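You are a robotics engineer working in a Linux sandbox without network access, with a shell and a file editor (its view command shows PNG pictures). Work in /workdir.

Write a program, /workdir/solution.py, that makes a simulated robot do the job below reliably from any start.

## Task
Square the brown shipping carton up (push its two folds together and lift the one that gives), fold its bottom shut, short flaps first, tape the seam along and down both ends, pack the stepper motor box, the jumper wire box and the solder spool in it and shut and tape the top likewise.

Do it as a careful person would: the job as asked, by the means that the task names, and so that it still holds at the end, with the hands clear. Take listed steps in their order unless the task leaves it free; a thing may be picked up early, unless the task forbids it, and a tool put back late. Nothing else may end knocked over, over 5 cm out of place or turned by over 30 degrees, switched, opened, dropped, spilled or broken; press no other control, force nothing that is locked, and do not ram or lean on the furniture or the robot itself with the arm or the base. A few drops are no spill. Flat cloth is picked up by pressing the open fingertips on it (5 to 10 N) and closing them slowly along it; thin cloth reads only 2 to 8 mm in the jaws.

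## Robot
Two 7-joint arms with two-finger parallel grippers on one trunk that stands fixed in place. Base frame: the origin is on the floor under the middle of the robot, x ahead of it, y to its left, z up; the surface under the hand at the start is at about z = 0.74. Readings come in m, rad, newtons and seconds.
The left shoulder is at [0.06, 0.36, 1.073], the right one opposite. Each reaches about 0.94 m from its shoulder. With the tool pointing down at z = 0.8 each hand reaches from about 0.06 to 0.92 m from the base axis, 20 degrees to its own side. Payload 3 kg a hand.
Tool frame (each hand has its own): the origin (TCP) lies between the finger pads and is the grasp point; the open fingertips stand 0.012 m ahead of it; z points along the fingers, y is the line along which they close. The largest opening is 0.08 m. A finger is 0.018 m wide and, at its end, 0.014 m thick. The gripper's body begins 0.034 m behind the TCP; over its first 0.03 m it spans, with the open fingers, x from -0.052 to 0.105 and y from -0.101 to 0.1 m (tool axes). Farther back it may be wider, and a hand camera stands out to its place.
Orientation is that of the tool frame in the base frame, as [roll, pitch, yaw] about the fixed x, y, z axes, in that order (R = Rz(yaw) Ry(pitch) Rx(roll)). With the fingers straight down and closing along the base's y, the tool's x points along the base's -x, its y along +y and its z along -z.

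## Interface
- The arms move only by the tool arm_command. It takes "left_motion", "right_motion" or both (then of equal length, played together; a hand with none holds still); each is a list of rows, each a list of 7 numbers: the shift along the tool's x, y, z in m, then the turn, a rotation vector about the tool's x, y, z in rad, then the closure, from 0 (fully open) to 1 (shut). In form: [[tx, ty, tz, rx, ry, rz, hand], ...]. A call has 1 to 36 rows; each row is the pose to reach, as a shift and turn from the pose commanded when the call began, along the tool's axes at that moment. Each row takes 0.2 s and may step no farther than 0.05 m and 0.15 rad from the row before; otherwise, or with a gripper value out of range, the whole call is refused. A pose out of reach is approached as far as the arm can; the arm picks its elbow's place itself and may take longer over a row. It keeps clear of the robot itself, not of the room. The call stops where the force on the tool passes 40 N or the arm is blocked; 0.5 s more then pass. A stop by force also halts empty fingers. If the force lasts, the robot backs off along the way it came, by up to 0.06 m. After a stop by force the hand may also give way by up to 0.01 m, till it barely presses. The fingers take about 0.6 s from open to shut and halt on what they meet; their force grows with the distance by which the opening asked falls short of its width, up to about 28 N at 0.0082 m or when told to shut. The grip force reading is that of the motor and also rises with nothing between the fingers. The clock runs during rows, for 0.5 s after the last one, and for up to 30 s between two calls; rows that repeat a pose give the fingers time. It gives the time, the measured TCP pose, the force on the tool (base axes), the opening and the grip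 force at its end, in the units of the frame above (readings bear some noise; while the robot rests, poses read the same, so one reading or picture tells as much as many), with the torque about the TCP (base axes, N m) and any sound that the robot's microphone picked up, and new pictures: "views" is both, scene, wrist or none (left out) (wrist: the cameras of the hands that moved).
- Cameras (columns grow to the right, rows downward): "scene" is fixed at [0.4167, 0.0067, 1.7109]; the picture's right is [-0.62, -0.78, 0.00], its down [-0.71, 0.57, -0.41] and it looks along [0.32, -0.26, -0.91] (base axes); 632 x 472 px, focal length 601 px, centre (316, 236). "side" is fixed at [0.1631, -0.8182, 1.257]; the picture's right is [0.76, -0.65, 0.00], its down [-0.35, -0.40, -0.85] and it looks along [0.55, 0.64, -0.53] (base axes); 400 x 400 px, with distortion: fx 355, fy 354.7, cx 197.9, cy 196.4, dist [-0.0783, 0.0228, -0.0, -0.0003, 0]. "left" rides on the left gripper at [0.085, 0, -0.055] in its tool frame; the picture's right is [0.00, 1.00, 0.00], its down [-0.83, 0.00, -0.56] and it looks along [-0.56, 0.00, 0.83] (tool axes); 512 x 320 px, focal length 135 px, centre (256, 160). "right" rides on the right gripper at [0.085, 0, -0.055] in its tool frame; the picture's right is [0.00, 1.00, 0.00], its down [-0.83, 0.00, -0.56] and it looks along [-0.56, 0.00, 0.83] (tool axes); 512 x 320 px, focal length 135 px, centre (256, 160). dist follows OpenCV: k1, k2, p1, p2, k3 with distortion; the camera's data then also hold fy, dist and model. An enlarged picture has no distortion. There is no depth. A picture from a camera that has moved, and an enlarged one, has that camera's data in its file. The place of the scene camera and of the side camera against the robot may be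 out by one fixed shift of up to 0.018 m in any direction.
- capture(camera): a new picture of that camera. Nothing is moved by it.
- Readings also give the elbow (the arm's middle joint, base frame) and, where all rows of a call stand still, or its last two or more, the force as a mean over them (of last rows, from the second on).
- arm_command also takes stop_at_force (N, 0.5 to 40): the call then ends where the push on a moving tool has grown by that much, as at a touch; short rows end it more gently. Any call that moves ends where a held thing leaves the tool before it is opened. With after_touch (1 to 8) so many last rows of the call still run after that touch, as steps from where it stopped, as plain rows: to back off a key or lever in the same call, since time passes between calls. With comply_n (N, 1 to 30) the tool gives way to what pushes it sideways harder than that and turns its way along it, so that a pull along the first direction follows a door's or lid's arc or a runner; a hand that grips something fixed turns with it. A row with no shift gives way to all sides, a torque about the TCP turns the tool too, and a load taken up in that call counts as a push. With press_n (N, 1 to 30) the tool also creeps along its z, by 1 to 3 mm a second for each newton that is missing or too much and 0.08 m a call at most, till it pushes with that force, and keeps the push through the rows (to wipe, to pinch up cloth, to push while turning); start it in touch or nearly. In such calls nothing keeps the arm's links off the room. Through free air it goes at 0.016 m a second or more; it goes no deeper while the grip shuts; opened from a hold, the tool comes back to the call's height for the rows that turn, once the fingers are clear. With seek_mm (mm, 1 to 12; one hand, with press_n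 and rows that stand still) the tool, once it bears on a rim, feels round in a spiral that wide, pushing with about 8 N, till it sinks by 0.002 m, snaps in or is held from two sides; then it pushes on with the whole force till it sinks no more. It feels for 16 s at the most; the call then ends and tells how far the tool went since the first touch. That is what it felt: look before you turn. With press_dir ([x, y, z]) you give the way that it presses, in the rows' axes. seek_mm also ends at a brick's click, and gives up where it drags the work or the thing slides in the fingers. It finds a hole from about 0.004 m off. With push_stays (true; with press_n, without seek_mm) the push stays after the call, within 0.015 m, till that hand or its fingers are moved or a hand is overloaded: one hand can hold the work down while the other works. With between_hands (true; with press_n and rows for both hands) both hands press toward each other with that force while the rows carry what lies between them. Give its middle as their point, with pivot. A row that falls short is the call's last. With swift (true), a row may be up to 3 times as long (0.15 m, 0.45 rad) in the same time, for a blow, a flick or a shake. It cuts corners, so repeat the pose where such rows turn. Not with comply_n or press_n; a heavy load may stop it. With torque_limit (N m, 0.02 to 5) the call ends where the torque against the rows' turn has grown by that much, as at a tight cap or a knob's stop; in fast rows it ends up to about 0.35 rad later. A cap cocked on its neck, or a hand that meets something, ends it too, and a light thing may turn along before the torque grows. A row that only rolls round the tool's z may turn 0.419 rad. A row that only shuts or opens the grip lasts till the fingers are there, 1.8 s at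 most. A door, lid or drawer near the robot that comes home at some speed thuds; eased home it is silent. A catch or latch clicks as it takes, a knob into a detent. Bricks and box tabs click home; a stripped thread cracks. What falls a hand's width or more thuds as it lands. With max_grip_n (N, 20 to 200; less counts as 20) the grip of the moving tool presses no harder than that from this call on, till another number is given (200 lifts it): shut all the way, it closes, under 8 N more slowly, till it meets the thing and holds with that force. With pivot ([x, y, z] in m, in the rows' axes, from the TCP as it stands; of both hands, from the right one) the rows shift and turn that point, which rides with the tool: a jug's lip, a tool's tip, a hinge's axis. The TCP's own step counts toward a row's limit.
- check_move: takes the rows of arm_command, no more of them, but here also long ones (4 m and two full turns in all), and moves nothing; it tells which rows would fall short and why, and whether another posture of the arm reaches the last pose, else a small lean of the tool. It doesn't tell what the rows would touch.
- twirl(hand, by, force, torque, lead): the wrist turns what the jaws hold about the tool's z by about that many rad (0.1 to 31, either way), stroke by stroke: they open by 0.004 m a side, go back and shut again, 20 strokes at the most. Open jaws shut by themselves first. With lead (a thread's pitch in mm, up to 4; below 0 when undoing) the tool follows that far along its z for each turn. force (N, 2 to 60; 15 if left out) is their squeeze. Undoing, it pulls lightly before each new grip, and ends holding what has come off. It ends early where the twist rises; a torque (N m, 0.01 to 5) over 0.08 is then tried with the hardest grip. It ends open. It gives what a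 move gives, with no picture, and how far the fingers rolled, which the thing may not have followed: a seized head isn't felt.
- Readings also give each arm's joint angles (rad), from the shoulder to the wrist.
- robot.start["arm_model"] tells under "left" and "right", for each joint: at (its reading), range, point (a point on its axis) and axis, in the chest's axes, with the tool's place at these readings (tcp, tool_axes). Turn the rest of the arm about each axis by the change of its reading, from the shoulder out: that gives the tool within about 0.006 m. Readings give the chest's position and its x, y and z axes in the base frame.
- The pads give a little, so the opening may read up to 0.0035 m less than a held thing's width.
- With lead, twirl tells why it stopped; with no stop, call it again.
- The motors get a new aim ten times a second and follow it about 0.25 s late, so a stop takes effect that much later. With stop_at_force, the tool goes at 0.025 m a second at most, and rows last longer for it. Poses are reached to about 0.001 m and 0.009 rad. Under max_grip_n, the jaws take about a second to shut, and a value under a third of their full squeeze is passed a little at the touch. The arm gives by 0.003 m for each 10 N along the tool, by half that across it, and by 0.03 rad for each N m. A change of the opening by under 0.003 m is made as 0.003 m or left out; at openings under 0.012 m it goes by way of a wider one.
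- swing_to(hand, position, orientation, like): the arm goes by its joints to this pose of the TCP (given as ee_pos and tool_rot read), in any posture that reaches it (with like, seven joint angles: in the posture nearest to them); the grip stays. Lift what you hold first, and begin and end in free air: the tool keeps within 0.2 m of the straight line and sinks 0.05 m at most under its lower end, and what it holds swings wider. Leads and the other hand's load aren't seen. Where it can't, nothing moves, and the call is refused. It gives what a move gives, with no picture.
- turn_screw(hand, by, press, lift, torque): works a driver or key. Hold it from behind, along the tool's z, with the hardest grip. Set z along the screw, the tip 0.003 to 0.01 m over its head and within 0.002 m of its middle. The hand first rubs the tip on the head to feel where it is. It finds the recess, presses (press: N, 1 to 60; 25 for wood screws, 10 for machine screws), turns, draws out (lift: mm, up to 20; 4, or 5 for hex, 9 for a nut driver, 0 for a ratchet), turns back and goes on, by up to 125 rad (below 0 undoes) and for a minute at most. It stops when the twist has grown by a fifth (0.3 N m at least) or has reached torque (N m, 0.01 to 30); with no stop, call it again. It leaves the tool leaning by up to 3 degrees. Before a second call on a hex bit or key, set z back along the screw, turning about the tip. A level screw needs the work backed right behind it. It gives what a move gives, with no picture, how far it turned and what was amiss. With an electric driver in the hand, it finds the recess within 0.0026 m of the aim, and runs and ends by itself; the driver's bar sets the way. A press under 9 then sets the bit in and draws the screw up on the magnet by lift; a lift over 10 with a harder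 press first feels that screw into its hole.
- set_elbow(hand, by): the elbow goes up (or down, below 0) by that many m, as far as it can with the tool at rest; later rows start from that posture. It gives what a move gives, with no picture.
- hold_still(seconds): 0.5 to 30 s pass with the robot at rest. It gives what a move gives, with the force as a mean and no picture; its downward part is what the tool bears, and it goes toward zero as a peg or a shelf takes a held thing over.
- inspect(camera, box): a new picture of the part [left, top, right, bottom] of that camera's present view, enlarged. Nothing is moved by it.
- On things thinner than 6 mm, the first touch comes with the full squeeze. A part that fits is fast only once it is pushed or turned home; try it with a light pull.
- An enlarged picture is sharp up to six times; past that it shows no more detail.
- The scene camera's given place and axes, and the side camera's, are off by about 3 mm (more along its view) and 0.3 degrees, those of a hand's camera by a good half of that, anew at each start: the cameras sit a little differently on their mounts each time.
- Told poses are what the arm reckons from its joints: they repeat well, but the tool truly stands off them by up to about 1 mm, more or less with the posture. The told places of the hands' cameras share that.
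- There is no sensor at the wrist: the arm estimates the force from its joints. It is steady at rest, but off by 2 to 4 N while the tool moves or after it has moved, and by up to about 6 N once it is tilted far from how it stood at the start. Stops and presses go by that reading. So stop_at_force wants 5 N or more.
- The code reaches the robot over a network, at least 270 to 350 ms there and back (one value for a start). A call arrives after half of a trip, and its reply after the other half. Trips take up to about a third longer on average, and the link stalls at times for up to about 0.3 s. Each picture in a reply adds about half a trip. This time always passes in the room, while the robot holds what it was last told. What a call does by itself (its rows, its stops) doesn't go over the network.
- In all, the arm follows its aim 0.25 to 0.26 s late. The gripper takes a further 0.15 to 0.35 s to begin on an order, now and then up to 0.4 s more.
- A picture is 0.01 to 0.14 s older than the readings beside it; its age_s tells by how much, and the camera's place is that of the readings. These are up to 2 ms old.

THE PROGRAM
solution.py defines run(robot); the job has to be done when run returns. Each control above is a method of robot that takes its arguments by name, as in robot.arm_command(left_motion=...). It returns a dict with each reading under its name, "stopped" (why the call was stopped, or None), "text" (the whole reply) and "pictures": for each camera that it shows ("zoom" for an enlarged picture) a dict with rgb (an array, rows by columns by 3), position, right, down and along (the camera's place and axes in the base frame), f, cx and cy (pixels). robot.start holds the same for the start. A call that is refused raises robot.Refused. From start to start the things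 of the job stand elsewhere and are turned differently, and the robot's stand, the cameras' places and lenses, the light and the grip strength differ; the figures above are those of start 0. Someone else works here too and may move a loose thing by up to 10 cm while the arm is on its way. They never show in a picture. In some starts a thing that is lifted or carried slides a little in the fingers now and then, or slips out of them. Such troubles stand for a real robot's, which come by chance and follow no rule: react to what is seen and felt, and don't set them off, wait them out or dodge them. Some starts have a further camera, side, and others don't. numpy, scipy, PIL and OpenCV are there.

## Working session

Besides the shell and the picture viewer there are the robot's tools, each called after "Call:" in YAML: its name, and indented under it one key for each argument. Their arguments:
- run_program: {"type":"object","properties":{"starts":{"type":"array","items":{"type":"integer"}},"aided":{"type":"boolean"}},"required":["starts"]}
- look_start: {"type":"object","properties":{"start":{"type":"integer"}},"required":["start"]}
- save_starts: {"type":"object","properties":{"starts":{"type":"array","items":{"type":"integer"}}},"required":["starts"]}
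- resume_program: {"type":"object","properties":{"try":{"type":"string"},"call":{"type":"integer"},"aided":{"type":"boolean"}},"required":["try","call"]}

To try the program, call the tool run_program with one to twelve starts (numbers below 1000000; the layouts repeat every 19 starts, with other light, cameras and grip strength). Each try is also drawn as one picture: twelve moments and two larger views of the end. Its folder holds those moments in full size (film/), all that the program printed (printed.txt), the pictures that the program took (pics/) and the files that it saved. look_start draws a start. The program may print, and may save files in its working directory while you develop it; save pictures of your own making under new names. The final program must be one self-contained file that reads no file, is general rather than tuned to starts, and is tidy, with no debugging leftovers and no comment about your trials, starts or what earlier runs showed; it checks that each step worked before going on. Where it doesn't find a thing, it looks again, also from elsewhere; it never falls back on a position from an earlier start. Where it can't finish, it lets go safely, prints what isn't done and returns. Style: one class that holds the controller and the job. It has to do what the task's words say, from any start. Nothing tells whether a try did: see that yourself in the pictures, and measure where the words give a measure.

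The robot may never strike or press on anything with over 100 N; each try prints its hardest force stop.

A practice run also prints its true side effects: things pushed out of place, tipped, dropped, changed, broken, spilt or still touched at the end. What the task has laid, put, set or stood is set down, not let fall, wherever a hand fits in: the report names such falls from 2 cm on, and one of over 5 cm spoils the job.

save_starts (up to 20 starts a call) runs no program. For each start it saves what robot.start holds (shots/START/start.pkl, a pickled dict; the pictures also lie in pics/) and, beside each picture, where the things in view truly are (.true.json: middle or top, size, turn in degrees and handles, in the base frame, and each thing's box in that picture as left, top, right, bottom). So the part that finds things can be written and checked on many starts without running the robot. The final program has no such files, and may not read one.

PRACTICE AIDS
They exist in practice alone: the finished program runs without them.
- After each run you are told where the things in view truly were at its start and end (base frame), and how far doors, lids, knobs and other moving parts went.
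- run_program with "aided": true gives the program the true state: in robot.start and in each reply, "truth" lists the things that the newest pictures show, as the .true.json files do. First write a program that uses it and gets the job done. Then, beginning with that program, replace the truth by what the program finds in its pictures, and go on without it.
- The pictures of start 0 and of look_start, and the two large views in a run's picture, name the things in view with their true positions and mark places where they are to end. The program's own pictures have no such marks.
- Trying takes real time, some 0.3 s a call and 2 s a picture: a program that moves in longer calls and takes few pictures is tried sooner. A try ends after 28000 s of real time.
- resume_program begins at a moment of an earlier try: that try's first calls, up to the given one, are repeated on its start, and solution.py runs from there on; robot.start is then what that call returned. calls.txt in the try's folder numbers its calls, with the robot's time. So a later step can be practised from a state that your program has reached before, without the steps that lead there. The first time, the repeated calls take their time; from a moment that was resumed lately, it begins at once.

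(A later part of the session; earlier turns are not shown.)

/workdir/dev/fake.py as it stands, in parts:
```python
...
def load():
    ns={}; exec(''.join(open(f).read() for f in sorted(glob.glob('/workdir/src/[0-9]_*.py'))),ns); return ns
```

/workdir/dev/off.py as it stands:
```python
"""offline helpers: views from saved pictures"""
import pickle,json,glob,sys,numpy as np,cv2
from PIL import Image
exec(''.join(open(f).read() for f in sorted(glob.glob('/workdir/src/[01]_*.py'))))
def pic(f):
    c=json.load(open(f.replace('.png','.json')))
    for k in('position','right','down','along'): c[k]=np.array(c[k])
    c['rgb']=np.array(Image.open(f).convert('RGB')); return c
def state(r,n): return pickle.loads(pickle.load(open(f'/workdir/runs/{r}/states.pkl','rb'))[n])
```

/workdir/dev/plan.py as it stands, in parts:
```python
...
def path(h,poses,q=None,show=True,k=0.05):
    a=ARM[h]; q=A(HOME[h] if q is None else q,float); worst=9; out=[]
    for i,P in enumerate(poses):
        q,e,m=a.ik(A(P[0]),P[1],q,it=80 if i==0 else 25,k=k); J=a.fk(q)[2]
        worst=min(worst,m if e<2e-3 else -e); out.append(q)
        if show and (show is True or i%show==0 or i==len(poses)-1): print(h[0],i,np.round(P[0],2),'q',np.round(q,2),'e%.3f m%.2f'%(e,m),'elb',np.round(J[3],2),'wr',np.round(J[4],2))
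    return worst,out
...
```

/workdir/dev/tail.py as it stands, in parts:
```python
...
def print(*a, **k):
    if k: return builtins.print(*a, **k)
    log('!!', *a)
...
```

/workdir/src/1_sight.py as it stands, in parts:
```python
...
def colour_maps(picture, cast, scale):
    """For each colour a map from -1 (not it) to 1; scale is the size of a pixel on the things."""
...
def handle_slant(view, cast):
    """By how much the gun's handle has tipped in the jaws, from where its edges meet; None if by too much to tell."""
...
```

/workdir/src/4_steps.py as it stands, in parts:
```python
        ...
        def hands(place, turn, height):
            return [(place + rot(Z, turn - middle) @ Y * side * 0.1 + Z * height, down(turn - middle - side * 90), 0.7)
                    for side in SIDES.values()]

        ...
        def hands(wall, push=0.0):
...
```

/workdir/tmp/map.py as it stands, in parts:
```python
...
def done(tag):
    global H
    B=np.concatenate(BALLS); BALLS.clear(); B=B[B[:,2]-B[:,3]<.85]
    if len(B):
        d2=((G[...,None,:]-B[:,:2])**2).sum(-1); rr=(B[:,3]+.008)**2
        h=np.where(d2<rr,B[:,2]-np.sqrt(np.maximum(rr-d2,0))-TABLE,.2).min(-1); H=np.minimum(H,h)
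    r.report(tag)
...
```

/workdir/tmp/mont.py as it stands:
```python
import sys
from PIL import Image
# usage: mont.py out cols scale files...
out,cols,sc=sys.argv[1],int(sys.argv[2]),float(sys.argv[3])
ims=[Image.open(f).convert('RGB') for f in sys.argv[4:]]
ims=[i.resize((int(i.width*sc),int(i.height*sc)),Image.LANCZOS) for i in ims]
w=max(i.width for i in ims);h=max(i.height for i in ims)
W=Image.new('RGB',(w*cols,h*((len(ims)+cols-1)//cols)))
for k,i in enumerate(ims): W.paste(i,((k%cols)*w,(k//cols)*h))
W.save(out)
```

```bash
cd /workdir; python3 dev/brief.py 057_start7 057_start8 057_start9 | cut -c1-200; for s in 0 2 10; do echo "## $s"; grep -E "take_gun|seize|carry|put_gun|release" runs/057_start$s/log.txt | grep "|r" | cut -c1-130; done
```

```text
##### 057_start7
[0]@6 t4
   m11 alig s q96 (0.645,-0.136,27) d11 flat car err(-5,6,0.1) [1]@85 t124 [2]@104 t154 [3]@122 t185
  #132 t204 fold_short_f |l e[-1,-2,2] F[-1,-4,5] |r e[2,1,3] F[1,3,6] the right wrist leant on something, up to 5 N [4]@140 t220 [5]@157 t244
   s168 scene q0 
   m172 loca r q89 (0.656,-0.552,13) d4 tape gun err(5,0,0.5) [6]@199 t327 [7]@228 t375 [8]@244 t399
   m251 loca sl q63 (0.866,0.146,0) d5 solder s err(6,3,0.0)
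   m253 loca sl q74 (0.780,0.102,-105) d5 stepper  err(5,3,0.0) [9]@265 t434
   m272 loca sl q62 (0.865,0.146,0) d0 solder s err(5,3,0.0)
   m274 loca sl q74 (0.780,0.102,-104) d0 stepper  err(5,3,0.6) [10]@286 t469
   m293 loca sl q74 (0.780,0.102,-104) d0 stepper  err(5,3,0.7) [11]@305 t499 [12]@325 t536 [13]@342 t561
   m354 loca r q89 (0.659,-0.553,14) d5 tape gun err(6,0,0.5)
== DONE 381
##### 057_start8
[0]@6 t4
   m68 loca l q85 (0.812,0.212,-375) d0 jumper w err(-5,1,0.3)
   m80 loca l q83 (0.745,0.030,20) d4 solder s err(-5,1,0.0)
   m94 take l q60 (0.731,0.195,193) d4 stepper  err(-2,5,-3.0)
   m109 loca l q83 (0.714,0.130,-359) d6 stepper  err(-5,0,0.0)
   m126 loca l q88 (0.714,0.130,-359) d0 stepper  err(-5,0,0.2)
   m140 loca l q90 (0.714,0.130,-359) d0 stepper  err(-5,0,-0.0)
   m156 loca l q89 (0.714,0.130,-359) d1 stepper  err(-5,-0,0.5) [1]@174 t291 [2]@193 t319 [3]@211 t351 [4]@229 t387 [5]@246 t413
   s257 scene q0 
  #264 t439 carry |r e[0,0,0] F[0,2,0] gap0.0 stopped in row 8 (right hand): the held thing left the tool [6]@297 t510
  #306 t523 roll_over |l e[-1,4,0] F[-6,10,3] LIM q[0.46,0.51,-0.01,2.41,2.72,1.37,-1.48] |r e[1,-5,1] F[3,-8,-1]
  #307 t525 roll_over |l e[-1,4,-2] F[-5,9,-2] LIM q[0.46,0.34,0.0,2.46,2.72,1.26,-1.44] |r e[2,-5,0] F[2,-9,-4] [7]@326 t558 [8]@342 t586
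   m363 lies l q82 (0.580,-0.037,111) d1 jumper w err(-1,2,0.2) tilt1 [9]@363 t622
   m384 lies l q74 (0.570,-0.014,21) d1 solder s err(-2,2,-0.0) tilt1 [10]@384 t656
   m403 lies l q91 (0.592,-0.070,112) d3 stepper  err(-2,2,0.6) tilt1 [11]@403 t690 [12]@423 t728 [13]@440 t753
== DONE 479
##### 057_start9
[0]@6 t5
   m11 alig s q97 (0.548,-0.149,92) d5 flat car err(3,-5,0.4) [1]@116 t186 [2]@135 t216 [3]@153 t246 [4]@171 t281 [5]@188 t306
   s199 scene q0 
  #206 t330 carry |r e[0,0,0] F[1,0,0] gap0.0 stopped in row 6 (right hand): the held thing left the tool [6]@238 t398
  #246 t408 roll_over |l e[0,0,-1] F[1,5,0] LIM q[0.46,0.47,-0.05,2.5,2.72,1.42,-1.48] |r e[1,0,0] F[3,1,-2]
  #247 t410 roll_over |l e[-1,3,0] F[-5,14,5] LIM q[0.48,0.49,-0.02,2.44,2.76,1.38,-1.48] |r e[2,-5,0] F[7,-6,-2]
  #248 t411 roll_over |l e[-1,4,-2] F[-3,12,1] LIM q[0.48,0.33,-0.02,2.49,2.76,1.26,-1.44] |r e[2,-5,-1] F[7,-7,-4] [7]@267 t443 [8]@283 t470 [9]@304 t504
!! the thing is no longer in the fingers.
  #319 t524 carry |l e[0,0,0] F[0,-1,-2] stopped in row 3 (left hand): the held thing left the tool
   m328 lies l q36 (0.575,-0.027,22) d20 solder s err(-97,-208,-0.2) [10]@349 t572 [11]@368 t604
   m373 loca slr q85 (0.581,-0.039,22,1,0,-54) d0 standing err(-0,0,1.1) T btf:-56 bw:91 ftf:-56 lbf:92
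   m388 loca slr q85 (0.580,-0.039,22,0,96,-54) d0 standing err(-1,0,0.5) T btf:-56 bw:91 ftf:-56 lbf:92 ltf:93 rtf:93 [12]@388 t641 [13]@405 t668
== DONE 444
## 0
#207 t333 take_gun |r e[0,0,-1] F[1,0,4]
#208 t335 seize |r e[0,0,0] F[1,0,4] gap22.1
#209 t339 carry |r e[1,0,1] F[2,0,-3] gap22.1
#210 t343 carry |r e[0,0,0] F[2,1,0] gap0.0 heard: thud stopped in row 15 (right hand): the held thing left the tool; the commande
#211 t346 release |r e[0,0,0] F[2,1,0]
#212 t347 put_gun_back |r e[-1,0,-1] F[2,-1,-1]
## 2
#227 t358 take_gun |r e[0,0,-1] F[3,0,0]
#228 t360 seize |r e[1,0,-1] F[3,0,0] gap22.1
#229 t363 carry |r e[0,0,-1] F[2,0,-3] gap22.1
#230 t366 carry |r e[1,-1,0] F[1,-1,-5] gap22.1
#244 t406 carry |r e[0,0,0] F[2,1,-3] gap22.1
#245 t409 carry |r e[1,0,1] F[3,0,-3] gap22.1
#246 t410 release |r e[0,0,0] F[2,0,1]
#247 t412 put_gun_back |r e[0,0,0] F[2,-1,0]
#409 t668 take_gun |r e[-1,0,0] F[2,-1,1]
#410 t670 seize |r e[0,0,0] F[2,0,0] gap22.1
#411 t673 carry |r e[1,0,1] F[3,-1,-4] gap22.1
#412 t676 carry |r e[0,0,0] F[3,-1,1] gap0.0 stopped in row 5 (right hand): the held thing left the tool; the commanded pose is no
#413 t678 release |r e[-1,0,0] F[3,0,1]
#414 t680 put_gun_back |r e[-1,1,1] F[2,-1,0]
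#424 t691 take_gun |r e[0,0,0] F[2,1,0]
#425 t693 seize |r e[0,0,0] F[1,1,2] gap22.1
#426 t696 carry |r e[-1,0,0] F[4,0,-5] gap22.1
#427 t698 carry |r e[0,0,0] F[2,0,1] gap0.0 stopped in row 7 (right hand): the held thing left the tool; the commanded pose is now
#428 t700 release |r e[0,0,0] F[3,0,1]
#429 t702 put_gun_back |r e[-1,0,1] F[1,-2,1]
#433 t707 take_gun |r e[0,0,-1] F[3,-1,0]
#434 t709 seize |r e[0,0,0] F[2,-1,0] gap22.1
#435 t711 carry |r e[0,0,0] F[4,-1,-4] gap22.1
#436 t715 carry |r e[0,-1,1] F[1,-2,-3] gap22.1
#451 t756 carry |r e[0,1,1] F[3,0,-3] gap22.1
#452 t758 carry |r e[0,1,1] F[4,-1,-2] gap22.1
#453 t761 release |r e[0,-1,0] F[3,-1,0]
#454 t763 put_gun_back |r e[0,0,0] F[3,-1,1]
#470 t787 take_gun |r e[0,0,0] F[3,0,0]
#471 t789 seize |r e[-1,0,0] F[1,2,1] gap22.1
#472 t792 carry |r e[0,0,0] F[2,-1,0] gap0.0 heard: thud stopped in row 8 (right hand): the held thing left the tool; the commande
#473 t794 release |r e[0,0,0] F[2,-1,0]
#474 t796 put_gun_back |r e[0,0,0] F[3,0,0]
## 10
#231 t356 take_gun |r e[-1,1,0] F[1,1,0]
#232 t358 seize |r e[-1,1,0] F[0,1,0] gap21.8
#233 t360 carry |r e[0,0,0] F[2,0,-1] gap0.0 stopped in row 7 (right hand): the held thing left the tool; the commanded pose is no
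#234 t362 release |r e[0,0,0] F[2,0,-1]
#235 t363 put_gun_back |r e[0,1,0] F[0,0,-1]
#239 t369 take_gun |r e[1,0,-1] F[1,1,0]
#240 t371 seize |r e[0,0,-1] F[2,1,0] gap21.8
#241 t373 carry |r e[0,1,0] F[2,1,-4] gap21.8
#242 t377 carry |r e[0,0,-1] F[2,0,-5] gap21.8
#256 t416 carry |r e[0,0,0] F[1,0,-5] gap21.8
#257 t419 carry |r e[1,0,0] F[1,0,-4] gap21.8
#258 t421 release |r e[0,0,0] F[1,0,0]
#259 t422 put_gun_back |r e[0,0,-1] F[0,-1,0]
#435 t704 take_gun |r e[-1,0,0] F[2,1,0]
#436 t706 seize |r e[0,0,0] F[-1,2,2] gap21.8
#437 t708 carry |r e[-1,0,0] F[2,0,-5] gap21.8
#438 t712 carry |r e[0,0,0] F[1,0,-4] gap21.8
#452 t751 carry |r e[0,0,0] F[0,0,0] gap0.0 heard: thud stopped in row 17 (right hand): the held thing left the tool; the commande
#453 t753 release |r e[0,0,0] F[0,0,0]
#454 t754 put_gun_back |r e[0,0,0] F[1,-1,0]
```

```bash
cd /workdir; sed -n '/== 5/,$p' runs/057_start6/log.txt | grep -E "take_gun|seize|carry|put_gun|release|loca r" | cut -c1-110 | head -90
```

```text
   m205 loca r q92 (0.557,-0.533,11) d2 tape gun
   m207 loca r q93 (0.556,-0.531,10) d2 tape gun err(3,1,0.2)
#208 t343 take_gun |r e[-1,0,0] F[1,-2,0]
#209 t345 seize |r e[0,0,0] F[1,-1,0] gap22.0
#210 t348 carry |r e[1,0,0] F[0,-2,-4] gap22.0
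#211 t352 carry |r e[0,0,1] F[1,-3,-5] gap22.0
#213 t358 carry |r e[0,0,1] F[1,-1,-4] gap22.0
#214 t360 carry |r e[0,-1,2] F[3,-2,2] gap22.0
#215 t363 release |r e[-1,-1,3] F[3,-2,0]
#216 t365 put_gun_back |r e[0,0,-1] F[0,-1,-1]
   m217 loca r q93 (0.556,-0.531,10) d0 tape gun err(3,1,0.1)
   m219 loca r q93 (0.556,-0.531,10) d0 tape gun err(3,1,0.1)
#220 t370 take_gun |r e[1,0,0] F[0,-1,1]
#221 t372 seize |r e[0,0,0] F[0,-1,1] gap22.0
#222 t374 carry |r e[0,0,0] F[2,-1,-4] gap22.0
#223 t378 carry |r e[1,0,-1] F[0,-4,-4] gap22.0
#225 t383 carry |r e[0,0,-1] F[-1,-1,-4] gap22.0
#226 t386 carry |r e[1,0,2] F[-2,0,4] gap22.0
#227 t388 release |r e[1,0,2] F[1,0,0]
#228 t389 put_gun_back |r e[0,0,-1] F[0,-1,-2]
   m229 loca r q93 (0.557,-0.531,10) d2 tape gun err(2,1,0.0)
   m231 loca r q93 (0.558,-0.531,10) d0 tape gun err(3,1,0.0)
#232 t394 take_gun |r e[0,0,0] F[0,0,0]
#233 t396 seize |r e[0,0,0] F[2,-1,0] gap22.0
#234 t398 carry |r e[0,0,-1] F[0,-1,-4] gap22.0
#235 t402 carry |r e[1,0,0] F[1,-2,-5] gap22.0
#237 t407 carry |r e[0,0,0] F[-1,0,-5] gap22.0
#238 t410 carry |r e[1,0,2] F[-1,-1,5] gap22.0
#239 t413 release |r e[0,0,2] F[0,-1,1]
#240 t414 put_gun_back |r e[1,1,0] F[0,-1,0]
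   m241 loca r q93 (0.557,-0.531,10) d0 tape gun err(3,-0,0.0)
   m243 loca r q93 (0.558,-0.531,10) d0 tape gun err(4,0,0.1)
#244 t419 take_gun |r e[1,0,-1] F[0,0,-1]
#245 t421 seize |r e[0,0,0] F[-2,0,2] gap22.0
#246 t424 carry |r e[0,0,-1] F[0,-1,-4] gap22.0
#247 t427 carry |r e[1,0,-1] F[0,-4,-4] gap22.0
#249 t433 carry |r e[-1,-1,0] F[-1,1,-6] gap22.0
#250 t436 carry |r e[0,-1,3] F[-2,0,7] gap22.0
#251 t440 release |r e[0,0,2] F[0,-1,0]
#252 t441 put_gun_back |r e[0,0,0] F[0,0,-1]
   m253 loca r q93 (0.557,-0.532,10) d1 tape gun err(3,0,-0.0)
   m255 loca r q93 (0.557,-0.532,10) d0 tape gun err(3,0,0.0)
#256 t446 take_gun |r e[0,0,0] F[0,0,1]
#257 t448 seize |r e[-1,0,0] F[-2,0,2] gap22.0
#258 t450 carry |r e[0,0,0] F[0,0,-6] gap22.0
#259 t454 carry |r e[0,0,-1] F[0,-3,-3] gap22.0
#261 t459 carry |r e[0,0,0] F[1,-1,-4] gap22.0
#262 t462 carry |r e[0,0,2] F[0,-1,2] gap22.0
#263 t465 release |r e[0,0,2] F[0,0,0]
#264 t467 put_gun_back |r e[-1,0,0] F[0,0,-1]
   m265 loca r q93 (0.558,-0.532,10) d1 tape gun err(3,0,0.3)
   m267 loca r q93 (0.558,-0.532,10) d0 tape gun err(3,0,0.3)
#268 t471 take_gun |r e[0,-1,0] F[-1,0,0]
#269 t473 seize |r e[-1,0,0] F[0,1,0] gap22.0
#270 t476 carry |r e[-1,0,0] F[0,-1,-4] gap22.0
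#271 t480 carry |r e[0,-1,0] F[1,-4,-4] gap22.0
#273 t485 carry |r e[0,-1,0] F[0,-1,-4] gap22.0
#274 t488 carry |r e[0,0,2] F[1,-1,1] gap22.0
#275 t490 release |r e[0,0,3] F[0,-1,0]
#276 t492 put_gun_back |r e[0,0,0] F[0,-1,-3]
   m290 loca r q91 (0.558,-0.531,10) d2 tape gun
   m292 loca r q93 (0.557,-0.531,10) d0 tape gun err(3,1,0.2)
#293 t518 take_gun |r e[0,0,0] F[-1,1,1]
#294 t520 seize |r e[0,0,1] F[-1,0,1] gap22.0
#295 t523 carry |r e[1,1,0] F[0,-1,-4] gap22.0
#296 t527 carry |r e[1,0,0] F[1,-3,-6] gap22.0
#298 t532 carry |r e[1,0,0] F[0,0,-4] gap22.0
#299 t535 carry |r e[1,0,3] F[-1,-2,5] gap22.0
#300 t538 release |r e[1,0,3] F[0,-2,1]
#301 t540 put_gun_back |r e[0,0,0] F[0,0,-2]
   m302 loca r q93 (0.558,-0.531,10) d1 tape gun err(3,1,0.3)
   m304 loca r q93 (0.558,-0.531,10) d0 tape gun err(3,1,0.2)
#305 t544 take_gun |r e[0,0,0] F[-1,0,1]
#306 t546 seize |r e[0,0,0] F[-1,-1,1] gap22.0
#307 t549 carry |r e[0,0,0] F[0,0,-5] gap22.0
#308 t551 carry |r e[0,0,0] F[-1,-2,-1] gap0.0 stopped in row 4 (right hand): the held thing left the tool; th
#309 t553 release |r e[0,0,0] F[-1,-2,-1]
#310 t554 put_gun_back |r e[-1,1,0] F[0,-2,-1]
   m311 loca r q0 (0.529,-0.506,19) d38 tape gun
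   m317 loca r q92 (0.429,-0.523,1) d1 tape gun
   m319 loca r q93 (0.429,-0.523,1) d1 tape gun err(3,0,-0.3)
#320 t565 take_gun |r e[0,0,0] F[-1,-1,0]
#321 t567 seize |r e[0,0,0] F[-1,-1,0] gap22.0
#322 t570 carry |r e[-1,0,0] F[0,0,-6] gap22.0
#323 t573 carry |r e[0,-1,0] F[0,-3,-4] gap22.0
#325 t578 carry |r e[0,0,0] F[0,-1,-4] gap22.0
#326 t581 carry |r e[1,0,3] F[-2,-1,6] gap22.0
#327 t583 release |r e[0,0,3] F[-1,0,1]
#328 t585 put_gun_back |r e[0,0,0] F[1,0,-1]
   m329 loca r q92 (0.556,-0.532,10) d128 tape gun err(2,0,0.4)
```

```bash
cd /workdir; head -c 600 runs/057_start6/calls.txt; ls runs/057_start6/pics | grep "right.png" | head -8 | tr '\n' ' '; python3 tmp/mont.py tmp/a.png 2 0.9 $(ls runs/057_start6/pics/*right.png | sed -n 3,4p) $(ls runs/057_start3/pics/*right.png | sed -n 3p) $(ls runs/057_start2/pics/*right.png | tail -1)
```

```text
1 1.3 s arm_command
2 3.0 s swing_to
3 4.3 s swing_to
4 4.8 s capture
5 5.3 s capture
6 5.9 s capture
7 7.2 s arm_command
8 7.6 s capture
9 8.1 s inspect
10 8.7 s inspect
11 9.2 s inspect
12 10.4 s arm_command
13 10.8 s capture
14 11.6 s inspect
15 12.8 s arm_command
16 13.1 s capture
17 13.9 s inspect
18 15.2 s arm_command
19 15.5 s capture
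20 16.1 s inspect
21 24.3 s arm_command
22 24.6 s inspect
23 26.7 s arm_command
24 28.8 s arm_command
25 30.1 s arm_command
26 31.8 s arm_command
27 34.7 s arm_command
28 36.7 s arm_command
29 41.7 s swing_to
30 42.0 s inspect
31 42.5 s inspect
32 43.0 s i000_right.png 006_right.png 235_right.png 243_right.png 257_right.png 270_right.png 283_right.png 296_right.png 
```

View /workdir/tmp/a.png

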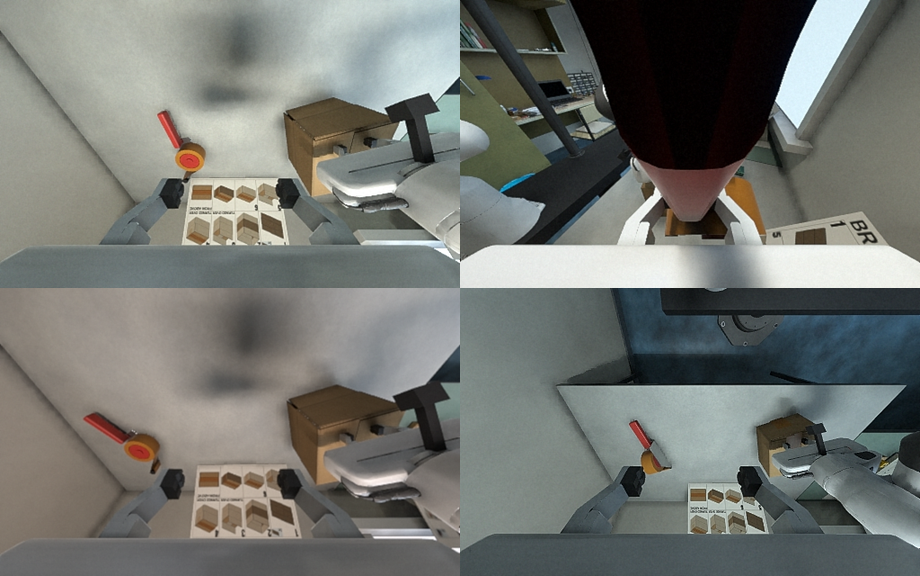

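```bash
cd /workdir; for s in 2 3 5 7 8 9 10 11; do echo -n "s$s: "; grep -E " roll \|| run_tape \|r" runs/057_start$s/log.txt | sed -E 's/^#[0-9]+ t[0-9]+ (roll|run_tape) \|r e\[[^]]*\] F\[([^,]*),([^,]*),([^]]*)\] gap[0-9.]*/\2,\4/; s/heard: //; s/rip/r/g; s/, //g; s/snap/S/g' | tr '\n' '|' ; echo; done; for a in "6 26" "9 319" "10 364"; do set -- $a; grep -B3 -A0 "^#$2 " runs/057_start$1/log.txt | cut -c1-120; done; python3 tmp/mont.py tmp/a.png 2 0.9 $(ls runs/057_start0/pics/*right.png | sed -n 4p) $(ls runs/057_start0/pics/*scene.png | tail -1) $(ls runs/057_start2/pics/*zoom.png | tail -1) $(ls runs/057_start6/pics/*right.png | tail -1)
```

```text
s2: 1,-4|5,-5 r|2,3 rrr|2,3|1,1 rrrr|-2,-4 r|-2,-4 r|1,-4 S|2,-5|2,-4|5,-4 r|3,6 rr|3,6|2,0 rrrr|0,-3|0,-3|2,-4|-1,-3 S|1,-6|
s3: -2,0|2,-3 r|-1,0 r|-1,4 r|0,4 rrrr|-6,-1 r|-4,-1 r|-4,-2 S|-2,-2|-1,-2|1,-3 r|-1,0 rr|-1,4|-1,3 rrrr|-6,0 r|-6,0 r|-2,-2 S|-2,-2|
s5: -2,-4|4,-7 r|-2,0 rr|-2,3 r|-1,5 rrrr|-8,-4 r|-8,-4 r|-5,-5 S|0,-5|-2,-6 hardest press of basetrunk or arm so far: 41 N|4,-5 r hardest press of basetrunk or arm so far: 41 N|-2,-1 rr hardest press of basetrunk or arm so far: 41 N|-2,3 hardest press of basetrunk or arm so far: 41 N|0,4 rrrr hardest press of basetrunk or arm so far: 41 N|-8,-4 r hardest press of basetrunk or arm so far: 41 N|-9,-3 r hardest press of basetrunk or arm so far: 41 N|-4,-5 S hardest press of basetrunk or arm so far: 41 N|-1,-3 hardest press of basetrunk or arm so far: 41 N|
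s7: 1,-2|6,-5 r|1,-4 rr|1,3 r|1,5 rrrr|-5,-2 r|-4,-2 r|-3,-4 S|0,-4|1,-3|6,-5 r|1,-3 rr|0,4|1,5 rrrr|-7,-1 r|-5,-2 r|-3,-4 S|0,-3|
s8: -2,-3|4,-6 r|1,7 rrr|1,3|0,1 rrrr|-7,-3 r|-6,-4|-3,-5 r|-6,-6 S|-3,-6|-1,-4|2,-8 r|0,7 rr|0,6|-2,2 rrrr|-8,-4 r|-6,-3 r|-5,-8 S|-3,-4|
s9: 2,-6|7,-7 r|4,2 rr|4,2|3,-1 rrrr|-1,-6 r|-2,-6|1,-7 rS|1,-8|2,-7|6,-7 r|3,4 rr|4,2|2,-1 rrrr|-3,-6 r|-3,-6 r|0,-6 S|3,-7|
s10: 1,-3|7,-2 r|1,7 rr|1,5|2,6 rrrr|-2,-4 r|1,-5|-2,-5 rS|1,-4|1,-4|8,-6 r|1,4 rr|1,4|2,5 rrrr|-6,-3 r|-6,-4 r|-3,-6 S|0,-4|
s11: 0,-3|5,-3 rr|0,9 rrr|0,5|0,4 rrrr|-4,-3 r|-4,-1 r|-2,-3 S|1,-3|0,-2|4,-3 r|1,8 rr|0,7|-1,3 rrrr|-6,-2 r|-5,-3 r|-4,-2 S|0,-2|
#24 t29 seize |l e[-1,0,0] F[-1,2,-1] gap46.8
#25 t30 carry |l e[0,0,0] F[-3,1,-4] gap46.8
!! Starting over, since the thing is no longer in the fingers.
#26 t32 carry |l e[0,0,0] F[0,0,1] gap0.0 stopped in row 5 (left hand): the held thing left the tool; the commanded pose
#317 t521 seize |l e[0,1,0] F[1,0,-2] gap53.4
#318 t523 carry |l e[0,0,0] F[-1,2,-4] gap53.4
!! Starting over, since the thing is no longer in the fingers.
#319 t524 carry |l e[0,0,0] F[0,-1,-2] stopped in row 3 (left hand): the held thing left the tool; the commanded pose is
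#362 t582 take_item |l e[1,0,1] F[-2,-2,-1]
#363 t585 seize |l e[0,0,0] F[0,0,-1] gap55.5
!! Starting over, since the thing is no longer in the fingers.
#364 t587 carry |l e[0,0,0] F[-1,-2,1] stopped in row 2 (left hand): the held thing left the tool; the commanded pose is
```

View /workdir/tmp/a.png

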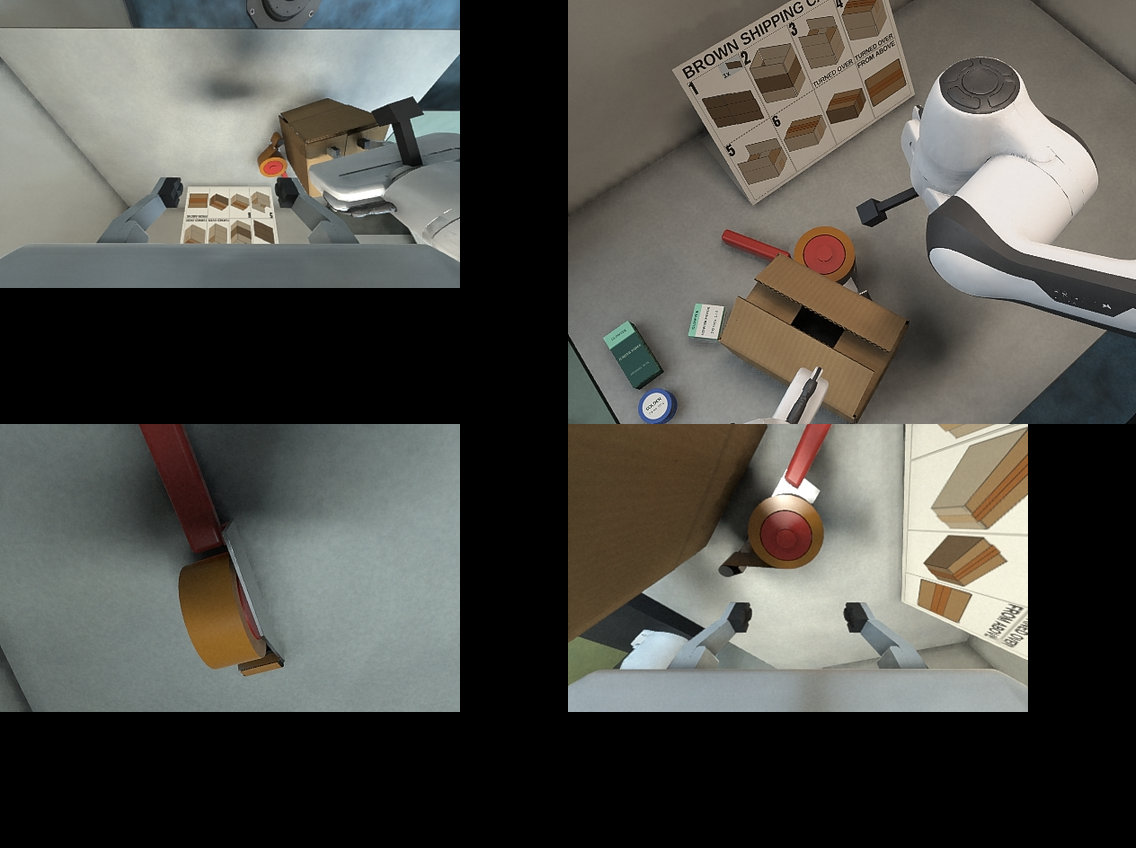

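```bash
cd /workdir; sed -n '/^#433/,/^#466/p' runs/057_start2/log.txt | cut -c1-150; grep -A3 "== 13" runs/057_start2/log.txt | cut -c1-150; ls runs/057_start2/pics | grep right.png | tr '\n' ' '; python3 - <<'P'
exec(open('/workdir/dev/off.py').read())
import os
for r in sorted(glob.glob('/workdir/runs/057_*')):
    st=pickle.load(open(r+'/states.pkl','rb')); cast=pickle.loads(st[max(st)])['cameras']['right']['cast']
    o=[]
    for f in sorted(glob.glob(r+'/pics/*right.png')):
        c=pic(f)
        if abs(c['along'][2])>.75 or c['along'][1]<.3: continue
        s=handle_slant(c,cast); o.append((os.path.basename(f)[:3],None if s is None else round(s,1)))
    print(r[-7:],o[:12])
P
```

```text
#433 t707 take_gun |r e[0,0,-1] F[3,-1,0]
#434 t709 seize |r e[0,0,0] F[2,-1,0] gap22.1
#435 t711 carry |r e[0,0,0] F[4,-1,-4] gap22.1
#436 t715 carry |r e[0,-1,1] F[1,-2,-3] gap22.1
#438 t718 run_tape |r e[0,0,0] F[2,-1,-4] gap22.1
#439 t720 roll |r e[1,0,0] F[5,1,-4] gap22.7 heard: rip
#440 t725 roll |r e[0,1,4] F[3,-1,6] gap22.4 heard: rip, rip
#441 t726 run_tape |r e[0,1,3] F[3,-1,6] gap22.4
#442 t730 run_tape |l e[0,0,7] F[-2,1,0]
#443 t732 run_tape |l e[0,-1,7] F[-2,-2,-1]
#444 t738 roll |r e[0,0,1] F[2,-1,0] gap22.4 heard: rip, rip, rip, rip
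#445 t741 roll |r e[0,0,0] F[0,-2,-3] gap22.1
#446 t742 roll |r e[0,0,0] F[0,-2,-3] gap22.1
#447 t744 run_tape |r e[0,0,0] F[2,-1,-4] gap22.1
#448 t745 run_tape |r e[-1,0,-1] F[-1,-3,-3] gap22.1 heard: snap
#449 t750 run_tape |r e[0,0,1] F[1,-1,-6] gap22.1
#450 t751 run_tape |l e[0,-1,7] F[-1,-1,-2]
#451 t756 carry |r e[0,1,1] F[3,0,-3] gap22.1
#452 t758 carry |r e[0,1,1] F[4,-1,-2] gap22.1
#453 t761 release |r e[0,-1,0] F[3,-1,0]
#454 t763 put_gun_back |r e[0,0,0] F[3,-1,1]
#455 t765 go_home |l e[-1,0,7] F[-1,-1,0] |r e[-1,0,0] F[2,0,1]
#456 t769 go_home |l e[-1,-1,0] F[0,0,-1]
#457 t771 go_home |r e[0,0,0] F[3,-1,1]
   m460 loca slr q94 (0.588,-0.031,21,-2,100,88) d10 standing err(1,2,-0.1) T btf:89 bw:93 ftf:89 lbf:91 ltf:92 rtf:93
#461 t776 hold_flaps_s |l e[0,1,0] F[-1,1,0]
   m464 conf slr q96 (0.588,-0.031,21,-2,100,88) d1 standing err(2,2,-0.1) T btf:89 bw:93 ftf:89 lbf:91 ltf:92 rbf:92 rtf:93
#465 t779 hold_flaps_s |l e[1,0,1] F[-1,0,-1]
#466 t782 hold_flaps_s |l e[0,0,6] F[-4,4,12]
== 13 tape the top @396 t650
   m399 loca slr q93 (0.578,-0.035,22,-2,104,34) d0 standing err(0,2,0.2) T btf:36 bw:93 ftf:35 lbf:91 ltf:92 rtf:93
#400 t657 hold_flaps_s |l e[0,0,0] F[-1,0,0]
   m403 conf slr q89 (0.579,-0.035,22,-2,104,34) d0 standing err(1,2,0.2) T btf:36 bw:93 ftf:35 lbf:91 ltf:92 rbf:92 rtf:93
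000_right.png 006_right.png 261_right.png 462_right.png 479_right.png 524_right.png 527_right.png 532_right.png 535_right.png _start0 []
start10 [('280', np.float64(0.0)), ('488', np.float64(-0.4))]
start11 [('225', np.float64(-1.0)), ('420', np.float64(-0.7))]
_start2 [('261', np.float64(0.2)), ('479', np.float64(-0.1))]
_start3 [('257', np.float64(-0.1)), ('467', np.float64(-0.8))]
_start5 [('245', np.float64(-1.5)), ('525', np.float64(-1.0))]
_start6 [('243', np.float64(-17.4)), ('257', None), ('270', np.float64(-67.4)), ('283', np.float64(14.9)), ('296', np.float64(-58.2)), ('309', np.float64(-67.3)), ('336', np.float64(-38.8)), ('364', np.float64(-46.9)), ('391', np.float64(-66.9)), ('409', np.float64(-67.3)), ('435', np.float64(-46.3)), ('448', np.float64(-55.5))]
_start7 [('207', np.float64(-0.6)), ('403', np.float64(-1.1))]
_start8 [('311', np.float64(-0.8)), ('504', np.float64(-1.4))]
_start9 [('250', np.float64(-0.2)), ('469', np.float64(-0.2))]
```

```bash
cd /workdir
python3 - <<'P'
exec(open('/workdir/dev/off.py').read())
import os
for r in sorted(glob.glob('/workdir/runs/057_*')):
    st=pickle.load(open(r+'/states.pkl','rb')); cast=pickle.loads(st[max(st)])['cameras']['right']['cast']
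    for f in sorted(glob.glob(r+'/pics/*right.png'))[:24]:
        c=pic(f)
        if abs(c['along'][2])>.75 or c['along'][1]<.3: continue
        red=colour_maps(c,cast,.001)['red']>0; dark=c['rgb'].max(axis=2)<40
        print(r[-7:],os.path.basename(f)[:3],[int(red[k,130:380].sum()) for k in range(10,250,20)],[int((red|dark)[k,130:380].sum()) for k in (10,90,150)], round(c['f']))
P
grep -h "tape gun" runs/036_start2/log.txt | head -3
```

```text
start10 280 [102, 95, 91, 84, 78, 73, 67, 60, 54, 48, 40, 41] [103, 85, 124] 135
start10 488 [98, 93, 87, 81, 76, 71, 64, 58, 52, 46, 40, 35] [111, 80, 123] 135
start11 225 [95, 90, 85, 81, 74, 69, 65, 56, 53, 45, 38, 29] [100, 84, 79] 135
start11 420 [95, 90, 84, 80, 74, 69, 63, 56, 53, 45, 38, 30] [105, 83, 100] 135
_start2 261 [101, 94, 88, 83, 78, 71, 65, 59, 53, 46, 38, 34] [117, 117, 111] 135
_start2 479 [100, 94, 89, 83, 77, 71, 66, 60, 53, 45, 38, 34] [125, 101, 125] 135
_start3 257 [101, 94, 88, 83, 78, 70, 65, 59, 55, 48, 41, 38] [101, 79, 70] 135
_start3 467 [100, 94, 89, 84, 78, 71, 66, 60, 56, 48, 41, 41] [112, 78, 79] 135
_start5 245 [96, 90, 85, 80, 75, 70, 64, 57, 55, 46, 39, 34] [96, 75, 82] 135
_start5 525 [96, 90, 85, 80, 73, 70, 63, 56, 53, 45, 39, 34] [108, 73, 89] 135
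_start6 243 [216, 207, 195, 195, 188, 168, 158, 137, 123, 77, 49, 0] [250, 198, 171] 135
_start6 257 [206, 202, 198, 183, 176, 168, 161, 136, 118, 75, 52, 0] [250, 199, 173] 135
_start6 270 [235, 213, 206, 203, 185, 180, 166, 156, 125, 78, 50, 0] [250, 199, 170] 135
_start6 283 [221, 211, 210, 198, 179, 163, 164, 143, 113, 77, 51, 0] [250, 199, 169] 135
_start6 296 [225, 202, 200, 193, 188, 174, 169, 155, 128, 76, 51, 0] [250, 199, 170] 135
_start6 309 [228, 224, 211, 203, 189, 179, 169, 150, 128, 76, 48, 0] [250, 198, 170] 135
_start6 336 [235, 226, 214, 199, 191, 179, 169, 149, 124, 76, 46, 0] [250, 198, 167] 135
_start6 364 [233, 218, 210, 190, 188, 180, 163, 153, 126, 76, 49, 0] [250, 198, 169] 135
_start6 391 [239, 211, 206, 199, 189, 174, 168, 154, 124, 77, 50, 0] [250, 198, 169] 135
_start6 409 [237, 231, 206, 202, 185, 181, 170, 151, 124, 76, 49, 0] [250, 198, 170] 135
_start6 435 [214, 218, 202, 192, 190, 176, 168, 151, 123, 77, 50, 0] [250, 198, 168] 135
_start6 448 [232, 225, 212, 192, 188, 177, 167, 152, 128, 80, 50, 0] [250, 199, 166] 135
_start6 465 [217, 202, 197, 173, 176, 167, 154, 141, 120, 76, 48, 0] [250, 198, 173] 135
_start6 483 [241, 233, 200, 195, 190, 178, 170, 150, 128, 76, 49, 0] [250, 198, 167] 135
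_start6 496 [237, 225, 215, 194, 187, 178, 169, 156, 121, 77, 47, 0] [250, 198, 169] 135
_start6 508 [227, 217, 208, 190, 186, 176, 162, 142, 126, 78, 48, 0] [250, 198, 168] 135
_start7 207 [88, 82, 78, 74, 69, 63, 58, 51, 49, 42, 36, 28] [88, 75, 92] 135
_start7 403 [90, 85, 80, 76, 70, 67, 59, 53, 50, 43, 37, 32] [97, 84, 114] 135
_start8 311 [93, 88, 83, 78, 73, 67, 63, 55, 51, 43, 37, 31] [93, 74, 89] 135
_start8 504 [90, 85, 80, 76, 70, 64, 60, 54, 50, 42, 36, 29] [97, 70, 118] 135
_start9 250 [101, 95, 90, 86, 79, 72, 66, 59, 55, 47, 40, 33] [101, 80, 70] 135
_start9 469 [100, 95, 89, 84, 77, 71, 66, 59, 55, 46, 40, 34] [112, 91, 97] 135
```

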